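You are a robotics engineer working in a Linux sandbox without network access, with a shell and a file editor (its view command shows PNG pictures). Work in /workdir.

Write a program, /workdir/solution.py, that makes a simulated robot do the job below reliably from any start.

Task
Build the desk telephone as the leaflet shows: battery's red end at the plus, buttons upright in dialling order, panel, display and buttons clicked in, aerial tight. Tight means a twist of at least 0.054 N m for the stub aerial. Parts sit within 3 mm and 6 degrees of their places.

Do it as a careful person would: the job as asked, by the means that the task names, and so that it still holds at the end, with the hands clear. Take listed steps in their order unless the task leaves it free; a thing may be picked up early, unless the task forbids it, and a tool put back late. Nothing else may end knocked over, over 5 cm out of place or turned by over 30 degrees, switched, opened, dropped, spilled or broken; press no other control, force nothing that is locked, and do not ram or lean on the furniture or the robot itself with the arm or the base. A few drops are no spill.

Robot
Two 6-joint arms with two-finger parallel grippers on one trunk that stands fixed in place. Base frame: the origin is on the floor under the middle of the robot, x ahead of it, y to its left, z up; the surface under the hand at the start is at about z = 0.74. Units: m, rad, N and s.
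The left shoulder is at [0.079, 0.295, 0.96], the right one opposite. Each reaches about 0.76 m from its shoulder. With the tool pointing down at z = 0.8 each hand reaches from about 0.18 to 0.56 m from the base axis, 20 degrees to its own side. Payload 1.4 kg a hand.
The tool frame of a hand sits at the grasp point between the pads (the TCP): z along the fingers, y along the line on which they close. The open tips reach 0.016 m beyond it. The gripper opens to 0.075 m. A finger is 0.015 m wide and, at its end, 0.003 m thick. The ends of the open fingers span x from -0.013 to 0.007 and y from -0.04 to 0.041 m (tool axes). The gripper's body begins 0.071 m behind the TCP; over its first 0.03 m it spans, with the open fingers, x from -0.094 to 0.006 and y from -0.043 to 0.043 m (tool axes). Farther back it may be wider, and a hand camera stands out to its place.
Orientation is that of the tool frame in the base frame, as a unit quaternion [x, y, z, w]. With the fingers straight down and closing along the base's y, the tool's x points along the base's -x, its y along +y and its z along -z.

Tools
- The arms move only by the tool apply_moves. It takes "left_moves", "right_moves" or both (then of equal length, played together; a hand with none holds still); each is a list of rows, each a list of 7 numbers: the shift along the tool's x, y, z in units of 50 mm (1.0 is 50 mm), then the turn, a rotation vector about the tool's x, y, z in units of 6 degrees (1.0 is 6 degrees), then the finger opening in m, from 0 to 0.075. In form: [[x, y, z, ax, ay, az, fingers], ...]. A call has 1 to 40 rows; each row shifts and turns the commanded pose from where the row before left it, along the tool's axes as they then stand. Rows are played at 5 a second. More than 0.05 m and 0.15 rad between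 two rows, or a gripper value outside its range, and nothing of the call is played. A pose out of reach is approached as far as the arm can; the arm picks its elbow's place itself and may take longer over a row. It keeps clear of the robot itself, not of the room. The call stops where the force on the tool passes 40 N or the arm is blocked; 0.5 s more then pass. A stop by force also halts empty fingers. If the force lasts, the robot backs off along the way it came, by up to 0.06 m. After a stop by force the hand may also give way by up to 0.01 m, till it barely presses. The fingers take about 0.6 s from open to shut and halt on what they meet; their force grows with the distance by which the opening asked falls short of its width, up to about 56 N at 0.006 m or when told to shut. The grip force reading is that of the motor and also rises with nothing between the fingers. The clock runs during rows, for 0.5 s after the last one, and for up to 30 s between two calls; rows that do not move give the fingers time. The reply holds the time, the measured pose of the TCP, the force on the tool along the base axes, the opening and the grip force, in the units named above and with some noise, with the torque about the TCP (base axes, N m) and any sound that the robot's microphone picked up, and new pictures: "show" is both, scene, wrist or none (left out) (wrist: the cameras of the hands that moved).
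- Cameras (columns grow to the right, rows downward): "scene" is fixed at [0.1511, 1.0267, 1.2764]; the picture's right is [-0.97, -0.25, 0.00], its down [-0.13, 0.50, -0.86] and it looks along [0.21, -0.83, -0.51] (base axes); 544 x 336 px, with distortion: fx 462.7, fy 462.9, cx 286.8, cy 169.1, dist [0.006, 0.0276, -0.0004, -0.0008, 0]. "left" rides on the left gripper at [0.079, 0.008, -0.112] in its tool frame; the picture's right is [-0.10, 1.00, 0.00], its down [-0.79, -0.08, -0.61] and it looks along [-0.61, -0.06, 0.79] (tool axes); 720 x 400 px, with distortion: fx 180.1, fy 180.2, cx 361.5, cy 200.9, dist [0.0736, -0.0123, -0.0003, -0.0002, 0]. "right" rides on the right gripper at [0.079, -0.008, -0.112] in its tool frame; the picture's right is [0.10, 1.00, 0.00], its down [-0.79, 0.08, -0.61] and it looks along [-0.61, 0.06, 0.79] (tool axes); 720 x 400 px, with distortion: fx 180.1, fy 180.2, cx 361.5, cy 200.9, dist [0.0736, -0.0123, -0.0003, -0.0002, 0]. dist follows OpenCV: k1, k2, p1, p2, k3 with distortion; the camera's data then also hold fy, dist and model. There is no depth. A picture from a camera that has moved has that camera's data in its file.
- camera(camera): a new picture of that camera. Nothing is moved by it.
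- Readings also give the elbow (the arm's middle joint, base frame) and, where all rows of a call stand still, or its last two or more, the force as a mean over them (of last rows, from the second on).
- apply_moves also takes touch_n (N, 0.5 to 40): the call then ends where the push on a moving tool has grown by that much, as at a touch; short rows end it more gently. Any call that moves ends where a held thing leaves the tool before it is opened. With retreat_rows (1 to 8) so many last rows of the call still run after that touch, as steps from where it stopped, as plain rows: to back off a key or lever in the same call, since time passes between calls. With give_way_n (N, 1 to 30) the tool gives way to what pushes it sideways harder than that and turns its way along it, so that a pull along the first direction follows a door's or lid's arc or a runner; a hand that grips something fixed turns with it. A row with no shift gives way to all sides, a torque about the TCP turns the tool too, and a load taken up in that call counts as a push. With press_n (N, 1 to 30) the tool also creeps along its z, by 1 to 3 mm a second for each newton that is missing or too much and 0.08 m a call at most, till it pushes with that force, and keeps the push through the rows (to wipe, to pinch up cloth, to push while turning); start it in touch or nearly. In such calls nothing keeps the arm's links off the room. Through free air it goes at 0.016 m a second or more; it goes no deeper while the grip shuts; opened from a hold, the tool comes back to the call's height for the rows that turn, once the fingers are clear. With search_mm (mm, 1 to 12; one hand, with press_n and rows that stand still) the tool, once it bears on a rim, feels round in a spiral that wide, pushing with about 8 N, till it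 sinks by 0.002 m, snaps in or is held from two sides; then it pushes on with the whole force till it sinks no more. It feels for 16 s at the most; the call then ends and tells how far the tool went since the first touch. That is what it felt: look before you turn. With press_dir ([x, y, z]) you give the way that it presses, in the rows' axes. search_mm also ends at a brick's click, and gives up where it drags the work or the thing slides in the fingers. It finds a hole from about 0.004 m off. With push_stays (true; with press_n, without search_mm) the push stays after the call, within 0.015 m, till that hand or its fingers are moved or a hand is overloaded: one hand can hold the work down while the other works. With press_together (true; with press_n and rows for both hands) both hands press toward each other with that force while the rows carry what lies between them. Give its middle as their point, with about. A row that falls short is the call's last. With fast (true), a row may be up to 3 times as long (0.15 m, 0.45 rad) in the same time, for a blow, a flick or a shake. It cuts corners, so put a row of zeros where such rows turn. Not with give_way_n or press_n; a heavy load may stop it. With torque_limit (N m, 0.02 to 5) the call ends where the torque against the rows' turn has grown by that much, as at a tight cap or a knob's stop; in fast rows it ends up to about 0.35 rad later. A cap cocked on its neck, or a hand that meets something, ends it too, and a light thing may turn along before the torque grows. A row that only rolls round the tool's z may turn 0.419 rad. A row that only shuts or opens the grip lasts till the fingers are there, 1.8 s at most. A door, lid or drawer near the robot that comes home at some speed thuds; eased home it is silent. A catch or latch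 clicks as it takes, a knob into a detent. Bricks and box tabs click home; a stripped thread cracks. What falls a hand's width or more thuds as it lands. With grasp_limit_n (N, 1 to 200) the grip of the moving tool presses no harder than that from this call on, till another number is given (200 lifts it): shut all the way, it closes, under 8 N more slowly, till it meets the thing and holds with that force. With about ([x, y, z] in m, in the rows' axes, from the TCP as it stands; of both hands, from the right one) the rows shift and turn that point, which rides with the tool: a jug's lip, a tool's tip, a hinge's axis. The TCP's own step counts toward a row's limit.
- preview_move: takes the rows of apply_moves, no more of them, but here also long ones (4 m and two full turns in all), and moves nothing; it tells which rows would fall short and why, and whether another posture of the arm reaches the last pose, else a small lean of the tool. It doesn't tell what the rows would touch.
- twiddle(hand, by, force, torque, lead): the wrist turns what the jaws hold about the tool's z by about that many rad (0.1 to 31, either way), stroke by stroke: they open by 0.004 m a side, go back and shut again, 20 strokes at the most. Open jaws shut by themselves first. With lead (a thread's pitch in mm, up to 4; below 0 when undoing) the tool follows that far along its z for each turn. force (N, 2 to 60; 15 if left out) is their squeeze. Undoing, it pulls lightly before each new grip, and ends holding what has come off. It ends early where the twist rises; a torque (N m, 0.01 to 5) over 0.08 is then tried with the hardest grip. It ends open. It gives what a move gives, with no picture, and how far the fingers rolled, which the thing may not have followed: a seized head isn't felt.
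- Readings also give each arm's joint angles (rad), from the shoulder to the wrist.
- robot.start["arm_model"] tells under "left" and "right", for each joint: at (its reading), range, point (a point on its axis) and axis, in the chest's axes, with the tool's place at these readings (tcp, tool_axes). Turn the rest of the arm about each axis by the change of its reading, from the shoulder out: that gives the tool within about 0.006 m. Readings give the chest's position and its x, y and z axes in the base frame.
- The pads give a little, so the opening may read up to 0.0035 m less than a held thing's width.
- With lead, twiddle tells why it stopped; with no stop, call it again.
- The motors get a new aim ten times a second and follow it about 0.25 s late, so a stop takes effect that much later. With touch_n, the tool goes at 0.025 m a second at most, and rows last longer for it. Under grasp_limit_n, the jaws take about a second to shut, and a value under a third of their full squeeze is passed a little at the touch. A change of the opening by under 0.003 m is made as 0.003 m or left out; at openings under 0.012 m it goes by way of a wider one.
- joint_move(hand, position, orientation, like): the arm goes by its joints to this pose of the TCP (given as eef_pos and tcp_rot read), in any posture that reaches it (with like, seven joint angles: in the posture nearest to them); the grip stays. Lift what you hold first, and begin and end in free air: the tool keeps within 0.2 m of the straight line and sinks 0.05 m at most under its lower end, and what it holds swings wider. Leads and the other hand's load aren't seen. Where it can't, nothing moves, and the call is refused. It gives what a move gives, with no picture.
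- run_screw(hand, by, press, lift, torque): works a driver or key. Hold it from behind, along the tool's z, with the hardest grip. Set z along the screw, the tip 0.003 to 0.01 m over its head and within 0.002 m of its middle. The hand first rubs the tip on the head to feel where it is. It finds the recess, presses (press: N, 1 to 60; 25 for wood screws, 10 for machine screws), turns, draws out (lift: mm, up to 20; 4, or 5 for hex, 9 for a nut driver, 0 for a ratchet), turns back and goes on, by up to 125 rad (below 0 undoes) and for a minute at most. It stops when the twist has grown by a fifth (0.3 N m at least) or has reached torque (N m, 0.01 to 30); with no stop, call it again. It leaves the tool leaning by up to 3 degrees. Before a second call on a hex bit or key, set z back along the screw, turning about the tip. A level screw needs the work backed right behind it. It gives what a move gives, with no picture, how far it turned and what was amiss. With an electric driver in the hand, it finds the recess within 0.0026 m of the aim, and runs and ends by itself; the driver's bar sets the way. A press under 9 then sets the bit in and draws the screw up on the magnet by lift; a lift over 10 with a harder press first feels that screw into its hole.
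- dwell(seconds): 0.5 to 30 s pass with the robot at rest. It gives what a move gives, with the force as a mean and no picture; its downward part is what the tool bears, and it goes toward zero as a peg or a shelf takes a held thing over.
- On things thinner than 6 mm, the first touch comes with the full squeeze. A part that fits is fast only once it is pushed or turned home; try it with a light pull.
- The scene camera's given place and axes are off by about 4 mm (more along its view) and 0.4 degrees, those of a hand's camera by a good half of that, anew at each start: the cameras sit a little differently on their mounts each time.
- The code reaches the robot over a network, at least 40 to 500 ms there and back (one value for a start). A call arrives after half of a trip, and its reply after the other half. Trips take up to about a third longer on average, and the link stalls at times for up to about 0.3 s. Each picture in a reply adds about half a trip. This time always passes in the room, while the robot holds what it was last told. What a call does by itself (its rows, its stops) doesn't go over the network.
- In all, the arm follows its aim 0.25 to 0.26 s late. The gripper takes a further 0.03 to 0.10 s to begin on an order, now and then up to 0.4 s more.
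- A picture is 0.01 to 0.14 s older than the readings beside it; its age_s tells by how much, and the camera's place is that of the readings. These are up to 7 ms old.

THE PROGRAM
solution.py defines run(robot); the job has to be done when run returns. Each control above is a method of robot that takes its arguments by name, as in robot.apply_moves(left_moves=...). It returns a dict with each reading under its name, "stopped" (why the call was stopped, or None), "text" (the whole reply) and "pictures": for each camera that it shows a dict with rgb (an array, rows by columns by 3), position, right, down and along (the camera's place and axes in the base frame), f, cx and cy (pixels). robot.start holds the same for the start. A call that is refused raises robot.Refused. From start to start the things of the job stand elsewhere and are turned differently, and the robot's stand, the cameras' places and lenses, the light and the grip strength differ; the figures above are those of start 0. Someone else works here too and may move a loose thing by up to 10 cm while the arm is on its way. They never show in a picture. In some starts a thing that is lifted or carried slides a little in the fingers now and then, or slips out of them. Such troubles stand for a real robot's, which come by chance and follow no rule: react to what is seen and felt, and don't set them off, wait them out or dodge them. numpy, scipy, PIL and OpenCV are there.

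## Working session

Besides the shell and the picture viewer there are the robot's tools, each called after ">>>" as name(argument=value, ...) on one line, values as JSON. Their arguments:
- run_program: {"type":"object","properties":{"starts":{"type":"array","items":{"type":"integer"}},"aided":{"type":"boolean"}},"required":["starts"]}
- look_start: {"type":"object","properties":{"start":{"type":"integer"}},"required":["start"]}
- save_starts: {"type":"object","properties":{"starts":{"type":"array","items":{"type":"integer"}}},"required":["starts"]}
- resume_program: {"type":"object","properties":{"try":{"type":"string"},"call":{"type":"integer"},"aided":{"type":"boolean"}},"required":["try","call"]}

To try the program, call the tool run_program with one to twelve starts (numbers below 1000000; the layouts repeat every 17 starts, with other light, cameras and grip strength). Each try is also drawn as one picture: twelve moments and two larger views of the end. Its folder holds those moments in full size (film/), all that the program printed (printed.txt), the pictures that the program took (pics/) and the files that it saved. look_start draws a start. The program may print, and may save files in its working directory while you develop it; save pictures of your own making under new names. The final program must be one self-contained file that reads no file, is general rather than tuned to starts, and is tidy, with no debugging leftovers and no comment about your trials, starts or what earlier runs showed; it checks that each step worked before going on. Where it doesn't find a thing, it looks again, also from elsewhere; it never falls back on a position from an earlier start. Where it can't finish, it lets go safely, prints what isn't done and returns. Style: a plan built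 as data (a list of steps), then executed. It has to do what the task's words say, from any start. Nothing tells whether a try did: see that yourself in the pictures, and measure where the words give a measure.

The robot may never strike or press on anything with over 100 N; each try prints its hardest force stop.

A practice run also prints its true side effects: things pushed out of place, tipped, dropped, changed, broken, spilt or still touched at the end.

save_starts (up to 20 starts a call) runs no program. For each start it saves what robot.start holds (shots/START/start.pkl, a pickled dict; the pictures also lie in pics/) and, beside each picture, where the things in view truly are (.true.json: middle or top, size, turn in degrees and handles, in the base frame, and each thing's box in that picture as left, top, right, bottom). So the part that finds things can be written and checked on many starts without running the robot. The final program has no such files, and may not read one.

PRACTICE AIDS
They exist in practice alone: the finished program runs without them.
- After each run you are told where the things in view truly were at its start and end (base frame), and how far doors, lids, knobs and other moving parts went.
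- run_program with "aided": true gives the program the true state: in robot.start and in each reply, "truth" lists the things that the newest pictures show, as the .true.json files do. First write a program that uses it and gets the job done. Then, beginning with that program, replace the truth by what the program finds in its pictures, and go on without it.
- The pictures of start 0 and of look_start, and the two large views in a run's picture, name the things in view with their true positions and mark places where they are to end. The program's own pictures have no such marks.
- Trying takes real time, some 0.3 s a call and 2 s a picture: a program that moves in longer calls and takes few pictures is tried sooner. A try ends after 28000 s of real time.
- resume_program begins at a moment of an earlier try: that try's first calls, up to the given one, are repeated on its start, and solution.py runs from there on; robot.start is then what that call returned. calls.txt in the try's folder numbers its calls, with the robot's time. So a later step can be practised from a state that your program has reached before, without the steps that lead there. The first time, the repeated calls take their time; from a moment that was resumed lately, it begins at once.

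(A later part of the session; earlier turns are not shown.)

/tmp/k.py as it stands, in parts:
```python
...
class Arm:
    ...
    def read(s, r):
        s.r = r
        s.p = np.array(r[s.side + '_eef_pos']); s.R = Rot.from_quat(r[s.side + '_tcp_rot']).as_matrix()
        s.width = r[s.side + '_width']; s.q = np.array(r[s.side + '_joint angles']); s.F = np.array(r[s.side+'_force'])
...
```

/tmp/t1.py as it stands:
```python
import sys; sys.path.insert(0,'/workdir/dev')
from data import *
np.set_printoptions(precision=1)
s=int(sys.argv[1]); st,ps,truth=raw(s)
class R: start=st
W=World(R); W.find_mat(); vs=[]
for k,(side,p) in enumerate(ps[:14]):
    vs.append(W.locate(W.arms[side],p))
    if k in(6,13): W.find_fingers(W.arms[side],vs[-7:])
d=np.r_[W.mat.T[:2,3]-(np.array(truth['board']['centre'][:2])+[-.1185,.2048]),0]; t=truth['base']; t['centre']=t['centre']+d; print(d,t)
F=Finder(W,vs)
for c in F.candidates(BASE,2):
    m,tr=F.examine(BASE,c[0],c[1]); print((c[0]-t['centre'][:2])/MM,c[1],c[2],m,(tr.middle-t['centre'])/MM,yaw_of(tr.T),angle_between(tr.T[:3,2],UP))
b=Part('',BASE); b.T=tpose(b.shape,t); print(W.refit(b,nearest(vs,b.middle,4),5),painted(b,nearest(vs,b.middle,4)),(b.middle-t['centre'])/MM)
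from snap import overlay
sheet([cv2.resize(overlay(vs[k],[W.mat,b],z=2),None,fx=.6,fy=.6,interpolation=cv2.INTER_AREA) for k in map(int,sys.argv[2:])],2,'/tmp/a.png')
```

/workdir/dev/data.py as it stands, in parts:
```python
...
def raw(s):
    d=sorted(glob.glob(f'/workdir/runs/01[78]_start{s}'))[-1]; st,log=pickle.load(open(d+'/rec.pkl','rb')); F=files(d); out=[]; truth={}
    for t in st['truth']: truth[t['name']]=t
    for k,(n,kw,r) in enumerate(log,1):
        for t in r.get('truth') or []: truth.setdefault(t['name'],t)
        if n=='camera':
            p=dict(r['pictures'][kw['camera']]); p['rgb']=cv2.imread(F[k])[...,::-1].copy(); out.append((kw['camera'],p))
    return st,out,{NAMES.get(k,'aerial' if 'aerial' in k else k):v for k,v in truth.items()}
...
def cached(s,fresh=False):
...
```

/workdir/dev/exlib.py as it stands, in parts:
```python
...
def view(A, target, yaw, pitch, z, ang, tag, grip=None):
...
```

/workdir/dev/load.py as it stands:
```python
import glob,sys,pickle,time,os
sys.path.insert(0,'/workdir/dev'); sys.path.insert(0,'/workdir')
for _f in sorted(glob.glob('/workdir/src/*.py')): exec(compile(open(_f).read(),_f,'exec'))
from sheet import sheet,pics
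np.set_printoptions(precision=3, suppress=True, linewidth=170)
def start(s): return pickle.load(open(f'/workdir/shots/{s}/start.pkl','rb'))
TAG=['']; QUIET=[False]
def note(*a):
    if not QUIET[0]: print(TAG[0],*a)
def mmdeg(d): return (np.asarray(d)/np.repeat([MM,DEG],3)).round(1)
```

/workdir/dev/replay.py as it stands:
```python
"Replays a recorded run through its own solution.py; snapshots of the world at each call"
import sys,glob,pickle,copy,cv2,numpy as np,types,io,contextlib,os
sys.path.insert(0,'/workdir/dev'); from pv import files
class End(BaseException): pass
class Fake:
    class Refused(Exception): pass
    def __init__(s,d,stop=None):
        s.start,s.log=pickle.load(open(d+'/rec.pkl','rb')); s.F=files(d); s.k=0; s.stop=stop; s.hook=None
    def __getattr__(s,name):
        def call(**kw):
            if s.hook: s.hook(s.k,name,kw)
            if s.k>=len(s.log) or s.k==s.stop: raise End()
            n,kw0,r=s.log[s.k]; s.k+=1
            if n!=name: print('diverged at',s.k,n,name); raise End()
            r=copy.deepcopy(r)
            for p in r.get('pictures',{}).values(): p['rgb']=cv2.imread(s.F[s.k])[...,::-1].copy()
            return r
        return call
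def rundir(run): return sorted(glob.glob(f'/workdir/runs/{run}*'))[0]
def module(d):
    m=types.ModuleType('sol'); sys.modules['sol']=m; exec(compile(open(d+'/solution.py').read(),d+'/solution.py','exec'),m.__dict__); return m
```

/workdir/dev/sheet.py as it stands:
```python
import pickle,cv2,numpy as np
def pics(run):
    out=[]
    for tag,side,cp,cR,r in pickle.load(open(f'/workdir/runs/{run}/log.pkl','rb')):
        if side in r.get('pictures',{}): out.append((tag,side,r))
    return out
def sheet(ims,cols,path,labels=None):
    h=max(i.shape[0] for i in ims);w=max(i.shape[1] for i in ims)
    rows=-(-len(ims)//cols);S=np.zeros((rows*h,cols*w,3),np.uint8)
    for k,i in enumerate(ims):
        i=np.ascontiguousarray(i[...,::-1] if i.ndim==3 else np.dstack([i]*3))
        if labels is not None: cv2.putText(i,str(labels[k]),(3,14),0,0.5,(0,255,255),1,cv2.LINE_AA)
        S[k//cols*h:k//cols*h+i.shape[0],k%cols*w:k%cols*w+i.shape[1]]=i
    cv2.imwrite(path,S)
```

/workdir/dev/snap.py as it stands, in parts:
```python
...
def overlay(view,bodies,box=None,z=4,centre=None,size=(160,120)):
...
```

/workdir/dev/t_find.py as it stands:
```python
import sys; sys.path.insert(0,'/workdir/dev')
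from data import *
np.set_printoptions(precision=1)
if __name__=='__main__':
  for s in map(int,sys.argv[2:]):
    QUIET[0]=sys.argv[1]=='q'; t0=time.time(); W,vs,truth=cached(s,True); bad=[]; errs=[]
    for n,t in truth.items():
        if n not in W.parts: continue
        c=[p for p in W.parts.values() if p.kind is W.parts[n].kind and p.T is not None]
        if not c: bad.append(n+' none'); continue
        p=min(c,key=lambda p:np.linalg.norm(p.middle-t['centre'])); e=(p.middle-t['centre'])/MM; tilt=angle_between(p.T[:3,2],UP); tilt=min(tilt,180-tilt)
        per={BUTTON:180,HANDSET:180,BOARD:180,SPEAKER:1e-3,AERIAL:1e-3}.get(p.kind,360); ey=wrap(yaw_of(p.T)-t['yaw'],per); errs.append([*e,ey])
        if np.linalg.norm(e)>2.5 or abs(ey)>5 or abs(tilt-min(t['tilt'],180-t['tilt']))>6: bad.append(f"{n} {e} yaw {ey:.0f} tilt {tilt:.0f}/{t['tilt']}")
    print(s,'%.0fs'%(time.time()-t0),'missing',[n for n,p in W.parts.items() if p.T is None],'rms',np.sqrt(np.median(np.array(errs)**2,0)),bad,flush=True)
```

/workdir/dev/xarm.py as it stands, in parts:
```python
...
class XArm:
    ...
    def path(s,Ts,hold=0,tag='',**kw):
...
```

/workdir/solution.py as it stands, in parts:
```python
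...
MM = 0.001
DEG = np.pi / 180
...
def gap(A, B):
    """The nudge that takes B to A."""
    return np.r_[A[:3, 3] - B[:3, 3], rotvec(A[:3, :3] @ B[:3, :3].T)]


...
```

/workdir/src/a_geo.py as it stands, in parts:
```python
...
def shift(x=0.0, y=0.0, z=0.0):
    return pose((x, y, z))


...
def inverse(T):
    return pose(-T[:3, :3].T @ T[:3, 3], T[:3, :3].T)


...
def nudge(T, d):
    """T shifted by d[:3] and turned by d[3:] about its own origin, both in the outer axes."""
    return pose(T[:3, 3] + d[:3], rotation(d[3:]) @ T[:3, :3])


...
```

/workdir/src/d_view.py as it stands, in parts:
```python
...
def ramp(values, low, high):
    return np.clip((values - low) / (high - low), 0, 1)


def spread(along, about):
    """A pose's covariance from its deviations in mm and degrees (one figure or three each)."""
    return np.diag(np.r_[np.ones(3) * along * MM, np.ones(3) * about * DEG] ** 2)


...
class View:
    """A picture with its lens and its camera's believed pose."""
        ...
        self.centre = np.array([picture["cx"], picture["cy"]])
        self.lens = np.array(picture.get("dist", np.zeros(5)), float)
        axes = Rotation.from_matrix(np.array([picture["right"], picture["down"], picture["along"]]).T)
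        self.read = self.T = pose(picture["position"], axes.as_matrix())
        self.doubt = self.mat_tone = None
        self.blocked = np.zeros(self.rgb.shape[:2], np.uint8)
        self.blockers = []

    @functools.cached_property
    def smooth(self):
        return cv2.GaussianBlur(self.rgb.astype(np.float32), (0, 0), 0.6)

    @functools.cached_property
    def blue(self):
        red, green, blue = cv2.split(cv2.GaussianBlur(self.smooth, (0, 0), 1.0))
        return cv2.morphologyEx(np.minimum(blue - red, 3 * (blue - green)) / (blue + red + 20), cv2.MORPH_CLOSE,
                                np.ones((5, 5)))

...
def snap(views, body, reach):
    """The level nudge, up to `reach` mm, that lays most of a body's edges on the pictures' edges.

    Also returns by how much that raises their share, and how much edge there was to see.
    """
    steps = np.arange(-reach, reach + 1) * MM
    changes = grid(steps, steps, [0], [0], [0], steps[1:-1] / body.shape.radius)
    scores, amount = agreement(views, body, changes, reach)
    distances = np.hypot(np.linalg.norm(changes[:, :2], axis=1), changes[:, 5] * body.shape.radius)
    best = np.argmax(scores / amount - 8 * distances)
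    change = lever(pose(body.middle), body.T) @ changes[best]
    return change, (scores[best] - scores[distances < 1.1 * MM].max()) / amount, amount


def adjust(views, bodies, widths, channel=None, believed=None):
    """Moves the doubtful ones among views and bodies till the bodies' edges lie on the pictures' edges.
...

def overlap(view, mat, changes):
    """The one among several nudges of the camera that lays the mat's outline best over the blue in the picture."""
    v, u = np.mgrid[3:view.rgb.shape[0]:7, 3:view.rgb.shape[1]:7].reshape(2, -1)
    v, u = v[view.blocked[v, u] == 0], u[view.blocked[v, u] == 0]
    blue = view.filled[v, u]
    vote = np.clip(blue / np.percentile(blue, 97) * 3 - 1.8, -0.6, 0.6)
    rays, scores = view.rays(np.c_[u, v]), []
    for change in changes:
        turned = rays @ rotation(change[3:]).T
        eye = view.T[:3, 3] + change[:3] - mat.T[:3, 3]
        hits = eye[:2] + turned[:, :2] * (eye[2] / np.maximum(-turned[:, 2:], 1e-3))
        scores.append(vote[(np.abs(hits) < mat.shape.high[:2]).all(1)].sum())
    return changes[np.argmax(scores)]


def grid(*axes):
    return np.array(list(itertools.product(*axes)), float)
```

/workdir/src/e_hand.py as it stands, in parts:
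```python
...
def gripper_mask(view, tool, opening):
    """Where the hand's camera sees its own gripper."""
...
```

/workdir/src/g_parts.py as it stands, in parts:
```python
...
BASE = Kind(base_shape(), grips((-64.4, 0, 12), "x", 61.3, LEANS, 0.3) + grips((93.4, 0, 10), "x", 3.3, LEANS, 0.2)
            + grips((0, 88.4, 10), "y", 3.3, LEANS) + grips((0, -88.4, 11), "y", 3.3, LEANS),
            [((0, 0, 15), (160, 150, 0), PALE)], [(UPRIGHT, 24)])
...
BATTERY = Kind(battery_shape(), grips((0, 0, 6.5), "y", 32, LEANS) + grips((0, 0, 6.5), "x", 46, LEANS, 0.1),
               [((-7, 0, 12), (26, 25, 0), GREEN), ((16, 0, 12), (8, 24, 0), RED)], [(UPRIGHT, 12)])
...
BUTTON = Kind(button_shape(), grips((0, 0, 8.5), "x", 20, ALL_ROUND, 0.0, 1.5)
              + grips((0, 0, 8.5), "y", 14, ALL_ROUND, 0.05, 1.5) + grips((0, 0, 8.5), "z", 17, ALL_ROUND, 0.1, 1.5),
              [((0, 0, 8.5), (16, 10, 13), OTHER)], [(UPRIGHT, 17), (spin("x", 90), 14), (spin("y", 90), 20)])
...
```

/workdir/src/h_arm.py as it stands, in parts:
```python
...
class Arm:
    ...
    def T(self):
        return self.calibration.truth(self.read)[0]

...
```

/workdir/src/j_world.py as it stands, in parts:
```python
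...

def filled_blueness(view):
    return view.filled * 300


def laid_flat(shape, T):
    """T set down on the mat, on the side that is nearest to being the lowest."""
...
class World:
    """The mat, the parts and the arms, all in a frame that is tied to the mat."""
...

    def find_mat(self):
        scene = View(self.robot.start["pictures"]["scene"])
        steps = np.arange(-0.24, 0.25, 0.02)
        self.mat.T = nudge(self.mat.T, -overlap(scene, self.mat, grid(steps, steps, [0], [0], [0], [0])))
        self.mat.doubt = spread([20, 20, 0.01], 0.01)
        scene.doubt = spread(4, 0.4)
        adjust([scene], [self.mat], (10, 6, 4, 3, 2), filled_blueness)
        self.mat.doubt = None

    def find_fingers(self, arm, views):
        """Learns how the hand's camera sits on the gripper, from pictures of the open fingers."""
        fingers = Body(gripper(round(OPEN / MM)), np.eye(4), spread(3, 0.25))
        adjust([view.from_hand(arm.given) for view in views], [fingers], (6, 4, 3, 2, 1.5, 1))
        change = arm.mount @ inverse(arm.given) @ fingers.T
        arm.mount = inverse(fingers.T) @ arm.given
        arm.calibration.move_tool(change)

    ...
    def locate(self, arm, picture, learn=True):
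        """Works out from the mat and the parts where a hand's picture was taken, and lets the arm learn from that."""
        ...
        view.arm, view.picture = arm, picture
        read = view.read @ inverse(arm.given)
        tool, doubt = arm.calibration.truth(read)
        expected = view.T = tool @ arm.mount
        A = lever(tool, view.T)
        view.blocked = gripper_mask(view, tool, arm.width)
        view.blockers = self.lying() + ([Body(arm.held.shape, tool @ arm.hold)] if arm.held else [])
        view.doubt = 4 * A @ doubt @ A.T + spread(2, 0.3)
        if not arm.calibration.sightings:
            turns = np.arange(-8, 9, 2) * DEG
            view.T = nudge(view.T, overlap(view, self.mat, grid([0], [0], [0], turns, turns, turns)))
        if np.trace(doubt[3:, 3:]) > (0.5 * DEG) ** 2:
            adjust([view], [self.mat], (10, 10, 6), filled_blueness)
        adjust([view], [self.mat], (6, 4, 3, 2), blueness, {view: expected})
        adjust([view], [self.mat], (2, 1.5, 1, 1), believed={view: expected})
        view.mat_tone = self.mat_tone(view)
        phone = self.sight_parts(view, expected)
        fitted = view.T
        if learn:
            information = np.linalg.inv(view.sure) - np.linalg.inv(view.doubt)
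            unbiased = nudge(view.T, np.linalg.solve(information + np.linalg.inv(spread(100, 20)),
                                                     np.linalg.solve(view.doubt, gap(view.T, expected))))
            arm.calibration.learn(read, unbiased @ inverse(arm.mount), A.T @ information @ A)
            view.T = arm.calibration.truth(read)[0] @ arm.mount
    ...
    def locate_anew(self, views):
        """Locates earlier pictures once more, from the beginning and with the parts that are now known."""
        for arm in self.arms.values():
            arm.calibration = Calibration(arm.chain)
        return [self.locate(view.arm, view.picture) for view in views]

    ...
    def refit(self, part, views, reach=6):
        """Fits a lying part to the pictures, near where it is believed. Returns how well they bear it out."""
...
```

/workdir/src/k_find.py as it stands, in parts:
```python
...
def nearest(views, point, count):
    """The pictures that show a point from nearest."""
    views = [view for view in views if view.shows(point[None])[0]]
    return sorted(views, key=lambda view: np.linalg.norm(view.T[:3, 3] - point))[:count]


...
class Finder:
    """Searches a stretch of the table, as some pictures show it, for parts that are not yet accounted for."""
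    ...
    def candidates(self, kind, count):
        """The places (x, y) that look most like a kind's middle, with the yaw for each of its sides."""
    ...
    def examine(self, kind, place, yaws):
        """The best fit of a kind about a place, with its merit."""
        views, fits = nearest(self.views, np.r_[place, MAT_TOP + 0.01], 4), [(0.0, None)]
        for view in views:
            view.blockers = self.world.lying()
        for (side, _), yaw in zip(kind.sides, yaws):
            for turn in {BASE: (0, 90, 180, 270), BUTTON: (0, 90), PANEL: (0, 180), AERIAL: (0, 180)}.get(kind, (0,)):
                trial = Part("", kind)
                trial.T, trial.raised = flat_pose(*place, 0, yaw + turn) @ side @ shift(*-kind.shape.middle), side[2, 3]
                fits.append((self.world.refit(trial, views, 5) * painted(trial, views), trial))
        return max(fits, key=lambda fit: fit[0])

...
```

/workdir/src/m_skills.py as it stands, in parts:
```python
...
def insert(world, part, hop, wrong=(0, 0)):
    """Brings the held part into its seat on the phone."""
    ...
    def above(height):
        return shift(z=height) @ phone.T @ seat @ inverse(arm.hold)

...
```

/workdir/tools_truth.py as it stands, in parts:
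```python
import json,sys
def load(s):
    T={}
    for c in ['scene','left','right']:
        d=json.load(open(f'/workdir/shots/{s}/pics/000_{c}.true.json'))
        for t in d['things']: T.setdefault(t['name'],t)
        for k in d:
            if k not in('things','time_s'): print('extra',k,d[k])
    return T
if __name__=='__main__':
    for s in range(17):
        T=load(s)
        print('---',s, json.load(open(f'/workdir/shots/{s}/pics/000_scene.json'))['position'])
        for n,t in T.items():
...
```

View /tmp/a.png

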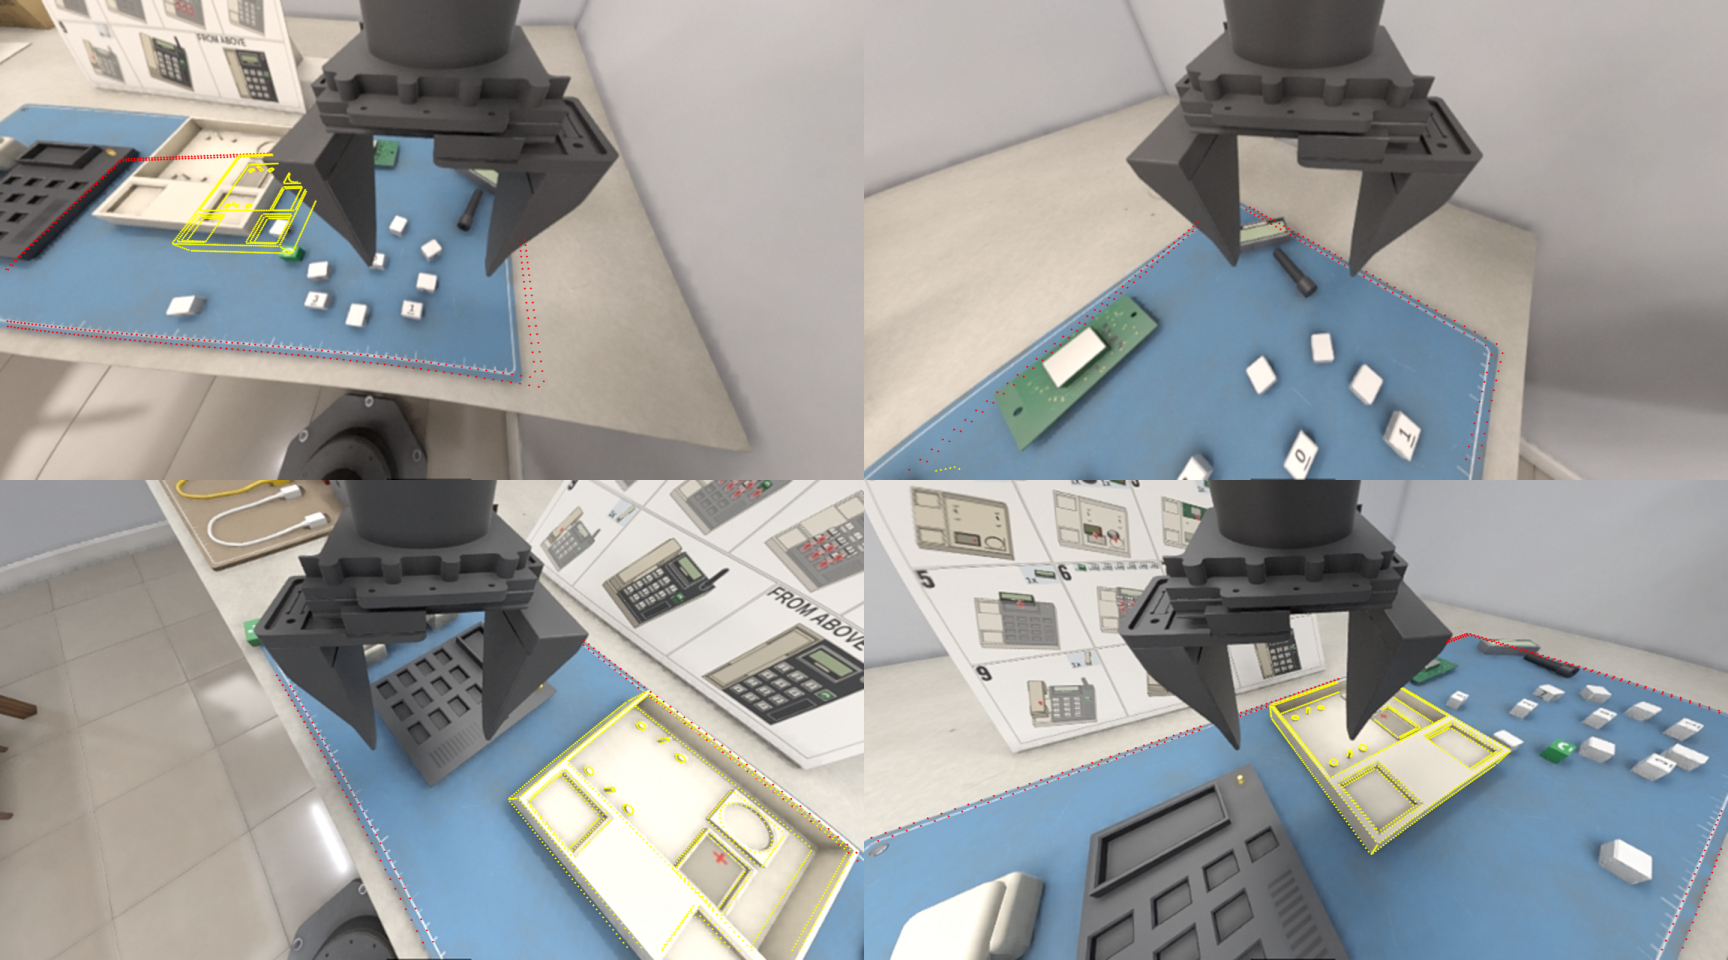

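```bash
cd /workdir; python - <<'E'
p='src/d_view.py'; s=open(p).read()
a=s.index('    @functools.cached_property\n    def filled'); b=s.index('    @functools.cached_property\n    def tones')
s=s[:a]+s[b:]
a=s.index('def overlap('); b=s.index('def grid(')
s=s[:a]+'''def overlap(view, mat, doubt):
    """The nudge of the camera, within its doubt, that lays the mat's outline most tightly round the picture's blue."""
    random = np.random.default_rng(0)
    v, u = random.integers(view.blocked.shape, size=(9000, 2)).T
    v, u = v[view.blocked[v, u] == 0], u[view.blocked[v, u] == 0]
    vote = 1.15 * ramp(view.blue[v, u] / np.percentile(view.blue[v, u], 97), 0.4, 0.6) - 0.15
    rays, middle, scatter = view.rays(np.c_[u, v]).T.astype(np.float32), np.zeros(6), doubt
    for _ in range(14):
        changes = middle + random.standard_normal((160, 6)) @ np.linalg.cholesky(scatter).T
        turned = Rotation.from_rotvec(changes[:, 3:]).as_matrix().astype(np.float32) @ rays
        eyes = (view.T[:3, 3] + changes[:, :3] - mat.T[:3, 3]).astype(np.float32)[..., None]
        hits = abs(eyes[:, :2] + turned[:, :2] * eyes[:, 2:] / np.maximum(-turned[:, 2:], 1e-3))
        scores = ((hits[:, 0] < mat.shape.high[0]) & (hits[:, 1] < mat.shape.high[1])) @ vote
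        best = changes[np.argsort((changes @ np.linalg.inv(doubt) * changes).sum(1) - scores)[:24]]
        scatter = 0.2 * scatter + 0.8 * (best - middle).T @ (best - middle) / len(best)
        middle = best.mean(0)
    return middle


'''+s[b:]
open(p,'w').write(s)
p='src/j_world.py'; s=open(p).read()
s=s.replace('''

def filled_blueness(view):
    return view.filled * 300
''','')
s=s.replace('''        steps = np.arange(-0.24, 0.25, 0.02)
        self.mat.T = nudge(self.mat.T, -overlap(scene, self.mat, grid(steps, steps, [0], [0], [0], [0])))
''','''        self.mat.T = nudge(self.mat.T, -overlap(scene, self.mat, spread([120, 120, 0.01], 0.001)))
''')
s=s.replace("adjust([scene], [self.mat], (10, 6, 4, 3, 2), filled_blueness)","adjust([scene], [self.mat], (3, 3, 2), blueness)")
a=s.index('        if not arm.calibration.sightings:'); b=s.index('        adjust([view], [self.mat], (2, 1.5, 1, 1)')
s=s[:a]+'''        if np.trace(doubt[3:, 3:]) > (0.5 * DEG) ** 2:
            view.T = nudge(view.T, overlap(view, self.mat, view.doubt / 2))
        self.dbg = view.T  #D
        adjust([view], [self.mat], (4, 3, 2), blueness, {view: expected})
'''+s[b:]
open(p,'w').write(s)
E
cat > /tmp/t2.py <<'E'
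import sys; sys.path.insert(0,'/workdir/dev')
from data import *
np.set_printoptions(precision=1); QUIET[0]=True
for s in map(int,sys.argv[1:]):
    st,ps,truth=raw(s); b=truth['board']['centre']; t0=time.time()
    class R: start=st
    W=World(R); W.find_mat(); sup=[]; err=[]
    for side,p in [(k,st['pictures'][k]) for k in ('left','right')]+ps[:14]:
        if len(sup)==2: W.locate_anew([])
        v=W.locate(W.arms[side],p); sup.append(int(100*adjust([v],[W.mat],(1,))[0][0])); err.append(int(np.linalg.norm(gap(v.T,W.dbg)[:3])/MM))
    print(s,(W.mat.T[:2,3]-(np.array(b[:2])+[-.1185,.2048]))/MM,np.array(sup),np.array(err),'%.0fs'%(time.time()-t0))
E
export OMP_NUM_THREADS=1 OPENBLAS_NUM_THREADS=1; python /tmp/t2.py 17 18 19 20 21 22 23 24 25 > /tmp/f1.txt 2>&1 &  python /tmp/t2.py 26 27 28 29 30 31 32 33 > /tmp/f2.txt 2>&1; wait; cat /tmp/f1.txt /tmp/f2.txt
```

```text
17 [ 9.  -3.8] [59 55 64 85 39 82 83 56 90 73 88 41 87 87 51 87] [ 6 11 14  3  1  1  1  1  1 10  2  0  3  2  1  0] 2s
18 [0.4 0.6] [46 45 58 75 39 86 82 45 84 59 82 45 87 83 57 82] [ 8  8  2  1  2  0  1  3  1 18  1  3  1  3  1  1] 2s
19 [-1.8 -4.3] [56 47 64 66 33 86 88 56 88 65 88 42 89 81 51 83] [ 3  5  3  4  2  1  0  1  0 15  1  1  0  0  2  0] 2s
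20 [-2.5  2.4] [38 59 55 66 33 84 77 49 80 61 91 45 92 89 58 88] [ 8  3  6  2  4  1  2  2  1 10  2  1  2  2  1  0] 2s
21 [ 3.7 12.7] [53 51 64 84 42 83 79 58 84 66 85 41 80 86 41 87] [ 4  2 11  1  2  1  1  1  0  4  0  2  0  2  2  0] 2s
22 [-348.7 -245.4] [ 8 11 11  3 12  6 10  2  3  4  5  7 11 12 11 22] [39 31 30 69 12  2  4  4  8 59 25  8 22 27  9  6] 2s
23 [ 6.  -1.6] [51 56 62 80 38 86 80 52 83 66 88 43 87 84 51 89] [7 5 3 2 3 1 2 3 1 7 1 1 1 0 5 0] 2s
24 [1.1 4.5] [48 47 61 67 34 72 83 40 86 57 82 41 86 78 48 81] [11  6  7  1  3  1  0  2  1  3  0  2  0  0  1  1] 2s
25 [ 1.5 -4.7] [42 36 44 83 40 87 77 43 78 46 79 40 83 64 30 50] [11 11  7  2  3  1  1  1  0  5  2  2  2  0  2  1] 2s
26 [1.5 6.2] [38 48 45 70 36 81 74 34 57 53 77 33 84 74 40 59] [ 4  4 10  3  4  1  1  1  3 10  1  2  1  1  1  1] 2s
27 [5.1 7.9] [43 48 58 73 29 82 55 42 68 64 79 31 88 62 53 79] [ 6 11 21  1  1  1  0  2  0  7  0  0  0  0  1  0] 2s
28 [4.7 0.3] [45 49 59 73 33 81 79 45 82 56 81 42 80 73 42 78] [4 5 5 2 2 1 1 1 0 9 2 4 1 2 0 2] 2s
29 [3.6 3.8] [48 39 54 70 33 83 77 51 80 49 72 39 86 80 43 77] [ 4  8  4  1  2  0  1  3  1 12  3  3  1  1  1  1] 2s
30 [-0.5  5.6] [51 56 57 73 35 88 83 30 88 74 88 44 87 86 52 86] [ 4  4 10  2  2  1  5  6  1  5  0  1  1  0  1  1] 2s
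31 [-1.3 -7.1] [38 51 49 67 37 69 57 40 73 65 88 43 90 83 51 90] [6 2 6 2 1 2 2 1 0 9 0 1 1 0 2 0] 2s
32 [ 4.5 -5.6] [53 45 61 80 40 88 61 60 82 56 82 35 85 54 51 87] [14 14  3  1  2  1  1  3  0 16  1  0  1  3  1  1] 2s
33 [-5.5  4.5] [56 63 66 86 43 91 77 61 90 71 82 40 88 76 51 79] [11  3  3  2  2  1  2  3  0  4  0  1  0  1  2  0] 2s
```

```bash
cd /workdir; python - <<'E'
p='src/j_world.py'; s=open(p).read()
a=s.index('    def find_mat(self'); b=s.index('    def find_fingers(')
s=s[:a]+'''    def find_mat(self, arm, picture):
        """Finds the mat in a hand's picture from high above."""
        view = View(picture)
        view.blocked = gripper_mask(view, view.read @ inverse(arm.mount), arm.width)
        for doubt in (spread([120, 120, 1], 0.1), spread([30, 30, 8], 3)):
            change = overlap(view, self.mat, doubt)
            self.mat.T = shift(*-change[:2]) @ self.mat.T

'''+s[b:]
open(p,'w').write(s)
E
cat > /tmp/t2.py <<'E'
import sys; sys.path.insert(0,'/workdir/dev')
from data import *
import tools_truth
np.set_printoptions(precision=0); QUIET[0]=True
for s in range(34):
    if s<17: st=start(s); b=tools_truth.load(s)['main circuit board']['centre']
    else: st,ps,truth=raw(s); b=truth['board']['centre']
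    class R: start=st
    out=[]
    for side in ('left','right'):
        W=World(R); W.find_mat(W.arms[side],st['pictures'][side]); v=W.locate(W.arms[side],st['pictures'][side])
        out+=[(W.mat.T[:2,3]-(np.array(b[:2])+[-.1185,.2048]))/MM,int(100*adjust([v],[W.mat],(1,))[0][0])]
    print(s,*out,end=' | ' if s%3!=2 else '\n')
E
python /tmp/t2.py
```

```text
0 [-9. -7.] 53 [-2. 12.] 50 | 1 [ 6. 13.] 59 [-13.  16.] 49 | 2 [ -5. -18.] 41 [ 3. -5.] 57
3 [ 8. 41.] 39 [ 8. -4.] 51 | 4 [ 5. 20.] 52 [12.  1.] 52 | 5 [ 1. -1.] 39 [0. 6.] 42
6 [4. 1.] 49 [ 3. -6.] 51 | 7 [ 5. -7.] 47 [10. 12.] 45 | 8 [  1. -12.] 52 [7. 5.] 51
9 [ -5. -19.] 48 [-1.  8.] 49 | 10 [  4. -10.] 50 [ 7. -3.] 51 | 11 [7. 3.] 47 [4. 3.] 52
12 [  1. -21.] 39 [-3. 12.] 45 | 13 [ 9. 27.] 46 [10.  1.] 53 | 14 [ -8. -12.] 55 [6. 4.] 53
15 [  6. -10.] 51 [ 5. -5.] 64 | 16 [ -7. -23.] 47 [-5.  9.] 63 | 17 [  1. -14.] 59 [-2.  7.] 55
18 [-3.  5.] 46 [-18.  -4.] 45 | 19 [ -8. -22.] 56 [-1.  4.] 47 | 20 [13. 34.] 38 [ 7. -6.] 59
21 [ 9. 17.] 53 [4. 2.] 52 | 22 [ 2. -5.] 43 [4. 6.] 47 | 23 [3. 3.] 51 [6. 1.] 56
24 [-0. -6.] 48 [3. 1.] 47 | 25 [  2. -10.] 42 [15.  6.] 36 | 26 [  3. -12.] 38 [-1.  5.] 48
27 [-7.  2.] 43 [-7.  1.] 48 | 28 [5. 6.] 45 [ 6. -4.] 49 | 29 [ -1. -21.] 48 [0. 8.] 39
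30 [10.  4.] 50 [4. 6.] 56 | 31 [-10. -33.] 38 [-2.  7.] 52 | 32 [  1. -19.] 53 [ 12. -23.] 45
33 [-11. -31.] 56 [-3.  1.] 63 | 
```

```bash
cd /workdir; python - <<'E'
p='src/j_world.py'; s=open(p).read()
s=s.replace('''        for doubt in (spread([120, 120, 1], 0.1), spread([30, 30, 8], 3)):
            change = overlap(view, self.mat, doubt)
            self.mat.T = shift(*-change[:2]) @ self.mat.T
''','''        self.mat.T = shift(*-overlap(view, self.mat, spread([120, 120, 1], 0.1))[:2]) @ self.mat.T
        for _ in range(2):
            self.mat.T = shift(*(view.read - self.locate(arm, picture, learn=False).T)[:2, 3]) @ self.mat.T
''')
open(p,'w').write(s)
p='dev/data.py'; s=open(p).read()
s=s.replace("W.find_mat()","W.find_mat(W.arms['left'],st['pictures']['left'])")
open(p,'w').write(s)
E
python /tmp/t2.py; sed -i "s/W.find_mat()/W.find_mat(W.arms['left'],st['pictures']['left'])/" /tmp/t1.py; for s in 22 28 29 32 33; do python /tmp/t1.py $s 4 5 6 12 | tail -3; done
```

```text
0 [-12.   1.] 53 [-5.  4.] 50 | 1 [7. 7.] 59 [-11.  -0.] 49 | 2 [-1. -5.] 42 [4. 3.] 57
3 [13.  9.] 39 [9. 4.] 51 | 4 [7. 2.] 52 [5. 3.] 52 | 5 [-2. -5.] 39 [-6.  2.] 42
6 [-1.  1.] 49 [ 2. -3.] 51 | 7 [-1. -6.] 47 [5. 8.] 45 | 8 [ 7. 11.] 52 [7. 1.] 51
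9 [-4.  2.] 48 [-8.  5.] 49 | 10 [-1. -3.] 50 [ 8. -7.] 51 | 11 [6. 2.] 47 [-0. -1.] 52
12 [-5. -0.] 39 [-3.  6.] 45 | 13 [ 9. -0.] 45 [ 4. -1.] 53 | 14 [-9. -7.] 55 [-4.  0.] 53
15 [1. 3.] 51 [5. 2.] 64 | 16 [4. 5.] 47 [-7.  3.] 63 | 17 [-4.  2.] 59 [-6.  0.] 55
18 [6. 2.] 46 [ -7. -11.] 45 | 19 [-1.  2.] 56 [9. 6.] 47 | 20 [13.  8.] 38 [10. -2.] 58
21 [11.  3.] 53 [3. 2.] 52 | 22 [-1. -7.] 43 [-2.  3.] 47 | 23 [-3. -0.] 51 [4. 0.] 56
24 [ 0. -8.] 48 [-1.  2.] 47 | 25 [8. 7.] 42 [4. 3.] 36 | 26 [ 1. -2.] 38 [-6.  7.] 48
27 [-8. -3.] 43 [ 4. -5.] 48 | 28 [5. 7.] 45 [ 2. -6.] 49 | 29 [-6. -5.] 48 [-8. 11.] 39
30 [ 8. -1.] 50 [ 4. -1.] 56 | 31 [-8. -7.] 38 [-6.  2.] 51 | 32 [1. 2.] 53 [ 0. -1.] 45
33 [3. 8.] 56 [-8.  6.] 63 | [-18.1   1. ] [87.4] 0.4476816654205322 0.26441268551420527 [-12.    0.8  -1. ] -2.2339220205809522 0.08745452936909218
[57.9 -1. ] [178.3] 0.32053402066230774 0.2874924644472853 [58.9 -1.5  0. ] 177.7795282422229 0.06305500994422826
0.5498273670709372 0.7410062806624355 [ 2.   0.8 -0.7]
[-14.1   0. ] [269.1] 0.4044058918952942 0.3138393769954106 [-14.   -0.7  -0.6] -89.95122145335823 0.05182278067919063
[-64.1 446. ] [180.] 0.14469732344150543 0.1206763418951016 [-64.4 447.6  -2.2] 89.66151455349942 2.1591192045042487
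0.5991381100648 0.8442781647046407 [-0.5 -0.7 -0.1]
[-19.1  -1. ] [89.1] 0.4258769154548645 0.23295529934413586 [-16.4  -0.1  -0.5] -0.8384906915574214 0.581334187225594
[60.9 -1. ] [180.] 0.16374188661575317 0.13868575790280052 [60.9 -0.4 -0.7] 178.99295187740057 0.47623595912702316
0.5707342985156163 0.6835453887780507 [-1.2 -0.6  0.3]
[-18.1   3. ] [269.1] 0.4105096161365509 0.25234503742897235 [-12.1   1.3  -0.5] -0.4543088459395123 0.3276814788816873
[59.9  3. ] [178.3] 0.30374258756637573 0.2591641305816516 [61.3  0.8 -0.7] 179.72719253861436 0.38651144890376116
0.44634711893610396 0.7652803524397314 [-0.3  1.2 -0.5]
[7.9 0. ] [92.6] 0.3713518977165222 0.2893360135643842 [ 3.9  0.6 -0.6] 94.52322872842763 0.024779614277195924
[-14.1  -2. ] [94.4] 0.364084929227829 0.3218155027441873 [-9.5 -0.7 -0.7] 94.36546647589773 0.5080641507717628
0.6140207886745064 0.7662846870953217 [ 0.5  0.4 -0.6]
```

```bash
cd /workdir; python - <<'E'
p='src/d_view.py'; s=open(p).read()
s=s.replace('''    changes = grid(steps, steps, [0], [0], [0], steps[1:-1] / body.shape.radius)
''','''    turns = steps[abs(steps) < min(reach - 0.5, 600 / reach ** 2) * MM] / body.shape.radius
    changes = grid(steps, steps, [0], [0], [0], turns)
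''').replace("scores / amount - 8 * distances","scores / amount - 0.05 * distances / (reach * MM)")
open(p,'w').write(s)
p='src/k_find.py'; s=open(p).read()
s=s.replace("self.world.refit(trial, views, 5)","self.world.refit(trial, views, 22 if kind is BASE else 5)")
open(p,'w').write(s)
E
export OMP_NUM_THREADS=1 OPENBLAS_NUM_THREADS=1; (python dev/t_find.py v 17 18 19 20 21 22 23 24 25 > /tmp/f1.txt 2>&1 &  python dev/t_find.py v 26 27 28 29 30 31 32 33 > /tmp/f2.txt 2>&1; wait); grep -h missing /tmp/f1.txt /tmp/f2.txt | cut -c1-400; grep -h 'base 0' /tmp/f1.txt /tmp/f2.txt | paste - - -; grep -h '^ button' /tmp/f1.txt /tmp/f2.txt | cut -c110-210
```

```text
17 47s missing [] rms [0.3 0.2 0.3 0.1] []
18 46s missing [] rms [0.2 0.2 0.3 0.3] []
19 44s missing [] rms [0.3 0.5 0.4 0.2] []
20 44s missing [] rms [0.2 0.2 0.3 0.2] []
21 50s missing [] rms [0.3 0.2 0.2 0.4] []
22 46s missing [] rms [0.3 0.2 0.4 0.2] []
23 47s missing [] rms [0.2 0.2 0.2 0.3] []
24 50s missing [] rms [0.3 0.3 0.4 0.2] ['handset [ 1.   2.  -1.2] yaw -0 tilt 0/0', 'button 8 [-0.7 -0.3 -0.1] yaw 1 tilt 84/90']
25 47s missing [] rms [0.3 0.1 0.2 0.1] []
26 43s missing [] rms [0.3 0.2 0.2 0.1] ['display [ 2.3 -2.3 -2. ] yaw 3 tilt 5/0']
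27 48s missing [] rms [0.2 0.1 0.2 0.3] []
28 43s missing [] rms [0.4 0.3 0.4 0.4] []
29 44s missing [] rms [0.9 0.4 0.5 0.3] ['battery [-2.6 -1.8  0. ] yaw 0 tilt 1/0', 'handset [-3.1  0.2  0.3] yaw 0 tilt 0/0', 'panel [-2.5 -0.1 -1.1] yaw -0 tilt 0/0']
30 48s missing ['battery'] rms [0.3 0.1 0.2 0.2] ['battery none']
31 48s missing [] rms [0.4 0.4 0.2 0.2] []
32 49s missing ['base'] rms [0.3 0.7 0.4 0.3] ['base none']
33 53s missing [] rms [0.3 0.4 0.2 0.2] []
 base 0.45/0.59 0.42/0.59 0.20/0.24 0.15/0.17	 base 0.41/0.52 0.40/0.52 0.17/0.14 0.14/0.15	 base 0.42/0.59 0.40/0.59 0.15/0.16 0.14/0.14
 base 0.55/0.57 0.13/0.12 0.13/0.15 0.12/0.16	 base 0.45/0.67 0.42/0.67 0.17/0.21 0.15/0.12	 base 0.44/0.55 0.35/0.33 0.31/0.33 0.15/0.18
 base 0.44/0.62 0.43/0.62 0.15/0.14 0.14/0.18	 base 0.41/0.60 0.41/0.60 0.15/0.18 0.14/0.13	 base 0.47/0.58 0.16/0.15 0.14/0.18 0.12/0.10
 base 0.51/0.52 0.17/0.19 0.13/0.11 0.12/0.15	 base 0.50/0.58 0.21/0.22 0.19/0.19 0.17/0.14	 base 0.44/0.55 0.15/0.12 0.15/0.12 0.14/0.12
 base 0.43/0.43 0.17/0.15 0.14/0.13 0.13/0.13	 base 0.45/0.61 0.40/0.61 0.16/0.21 0.15/0.14	 base 0.39/0.48 0.39/0.48 0.13/0.11 0.13/0.11
 base 0.42/0.34 0.30/0.27 0.29/0.22 0.16/0.14	 base 0.37/0.54 0.37/0.58 0.25/0.28 0.13/0.15	
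 0.69/0.75 0.65/0.79 0.61/0.73 0.42/0.45 0.41/0.50 0.41/0.51 0.31/0.26 0.31/0.23 0.30/0.23 0.29/0.36 
 0.68/0.72 0.68/0.80 0.67/0.58 0.39/0.27 0.33/0.31 0.29/0.15 0.29/0.31 0.28/0.34 0.28/0.19 0.26/0.24 
 0.70/0.73 0.64/0.70 0.60/0.67 0.42/0.44 0.36/0.50 0.36/0.28 0.35/0.29 0.35/0.30 0.35/0.45 0.33/0.35 
 0.65/0.81 0.62/0.65 0.48/0.72 0.36/0.27 0.32/0.31 0.31/0.15 0.29/0.27 0.29/0.33 0.27/0.29 0.27/0.33 
 0.67/0.57 0.66/0.75 0.64/0.75 0.44/0.35 0.34/0.32 0.31/0.36 0.31/0.31 0.30/0.30 0.29/0.30 0.29/0.30 
 0.67/0.70 0.66/0.74 0.63/0.67 0.41/0.41 0.39/0.36 0.38/0.38 0.35/0.32 0.33/0.32 0.30/0.46 0.29/0.29 
 0.65/0.75 0.65/0.75 0.44/0.45 0.42/0.49 0.42/0.49 0.39/0.75 0.38/0.32 0.37/0.31 0.35/0.31 0.35/0.35 
 0.67/0.70 0.61/0.64 0.55/0.65 0.45/0.36 0.42/0.45 0.42/0.45 0.39/0.33 0.38/0.44 0.33/0.36 0.32/0.28 
 0.72/0.76 0.66/0.55 0.65/0.77 0.46/0.34 0.41/0.36 0.37/0.18 0.36/0.31 0.35/0.48 0.35/0.41 0.32/0.41 
 0.69/0.57 0.69/0.56 0.68/0.67 0.49/0.41 0.43/0.47 0.43/0.31 0.42/0.38 0.40/0.44 0.36/0.31 0.34/0.43 
 0.69/0.71 0.65/0.75 0.58/0.70 0.38/0.42 0.37/0.45 0.33/0.32 0.33/0.20 0.32/0.30 0.31/0.25 0.30/0.43 
 0.67/0.71 0.65/0.64 0.62/0.68 0.46/0.21 0.40/0.36 0.36/0.37 0.36/0.32 0.35/0.31 0.31/0.30 0.31/0.26 
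 0.69/0.66 0.68/0.64 0.61/0.59 0.40/0.42 0.38/0.47 0.33/0.42 0.28/0.31 0.28/0.21 0.28/0.28 0.28/0.29 
 0.67/0.77 0.66/0.79 0.57/0.66 0.54/0.44 0.44/0.39 0.43/0.21 0.41/0.28 0.41/0.37 0.39/0.41 0.39/0.34 
 0.67/0.63 0.64/0.67 0.63/0.75 0.37/0.43 0.37/0.35 0.35/0.31 0.35/0.43 0.35/0.37 0.33/0.26 0.32/0.49 
 0.64/0.71 0.63/0.65 0.57/0.54 0.37/0.40 0.35/0.38 0.35/0.43 0.33/0.40 0.32/0.41 0.30/0.22 0.29/0.26 
 0.69/0.75 0.66/0.63 0.62/0.76 0.32/0.35 0.30/0.32 0.30/0.32 0.28/0.14 0.27/0.29 0.27/0.31 0.27/0.29 
```

```bash
cd /workdir; cat > /tmp/t3.py <<'E'
import sys; sys.path.insert(0,'/workdir/dev')
from data import *
from snap import overlay
np.set_printoptions(precision=0); QUIET[0]=True; ims=[];L=[]
for s in (17,23,26,30,31):
    W,vs,truth=cached(s); F=Finder(W,vs[:14])
    for kind in ([BATTERY] if s==30 else [])+[BUTTON]:
      for c in F.candidates(kind,3):
        m,t=F.examine(kind,c[0],c[1]); v=nearest(vs[:14],t.middle,1)[0]
        ims.append(overlay(v,[t],z=3,centre=t.middle,size=(110,80))); L.append('%d %.2f %.2f %s'%(s,c[2],m,(t.middle-W.mat.T[:3,3])[:2]/MM))
    if s==30: print(truth['battery'])
sheet(ims,4,'/tmp/a.png',L)
E
python /tmp/t3.py
```

```text
{'name': 'phone cell pack', 'centre': array([0., 0., 1.]), 'size': [0.046, 0.032, 0.012], 'yaw': -146.0, 'tilt': 13, 'foot_top_z': [0.74, 0.763]}
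```

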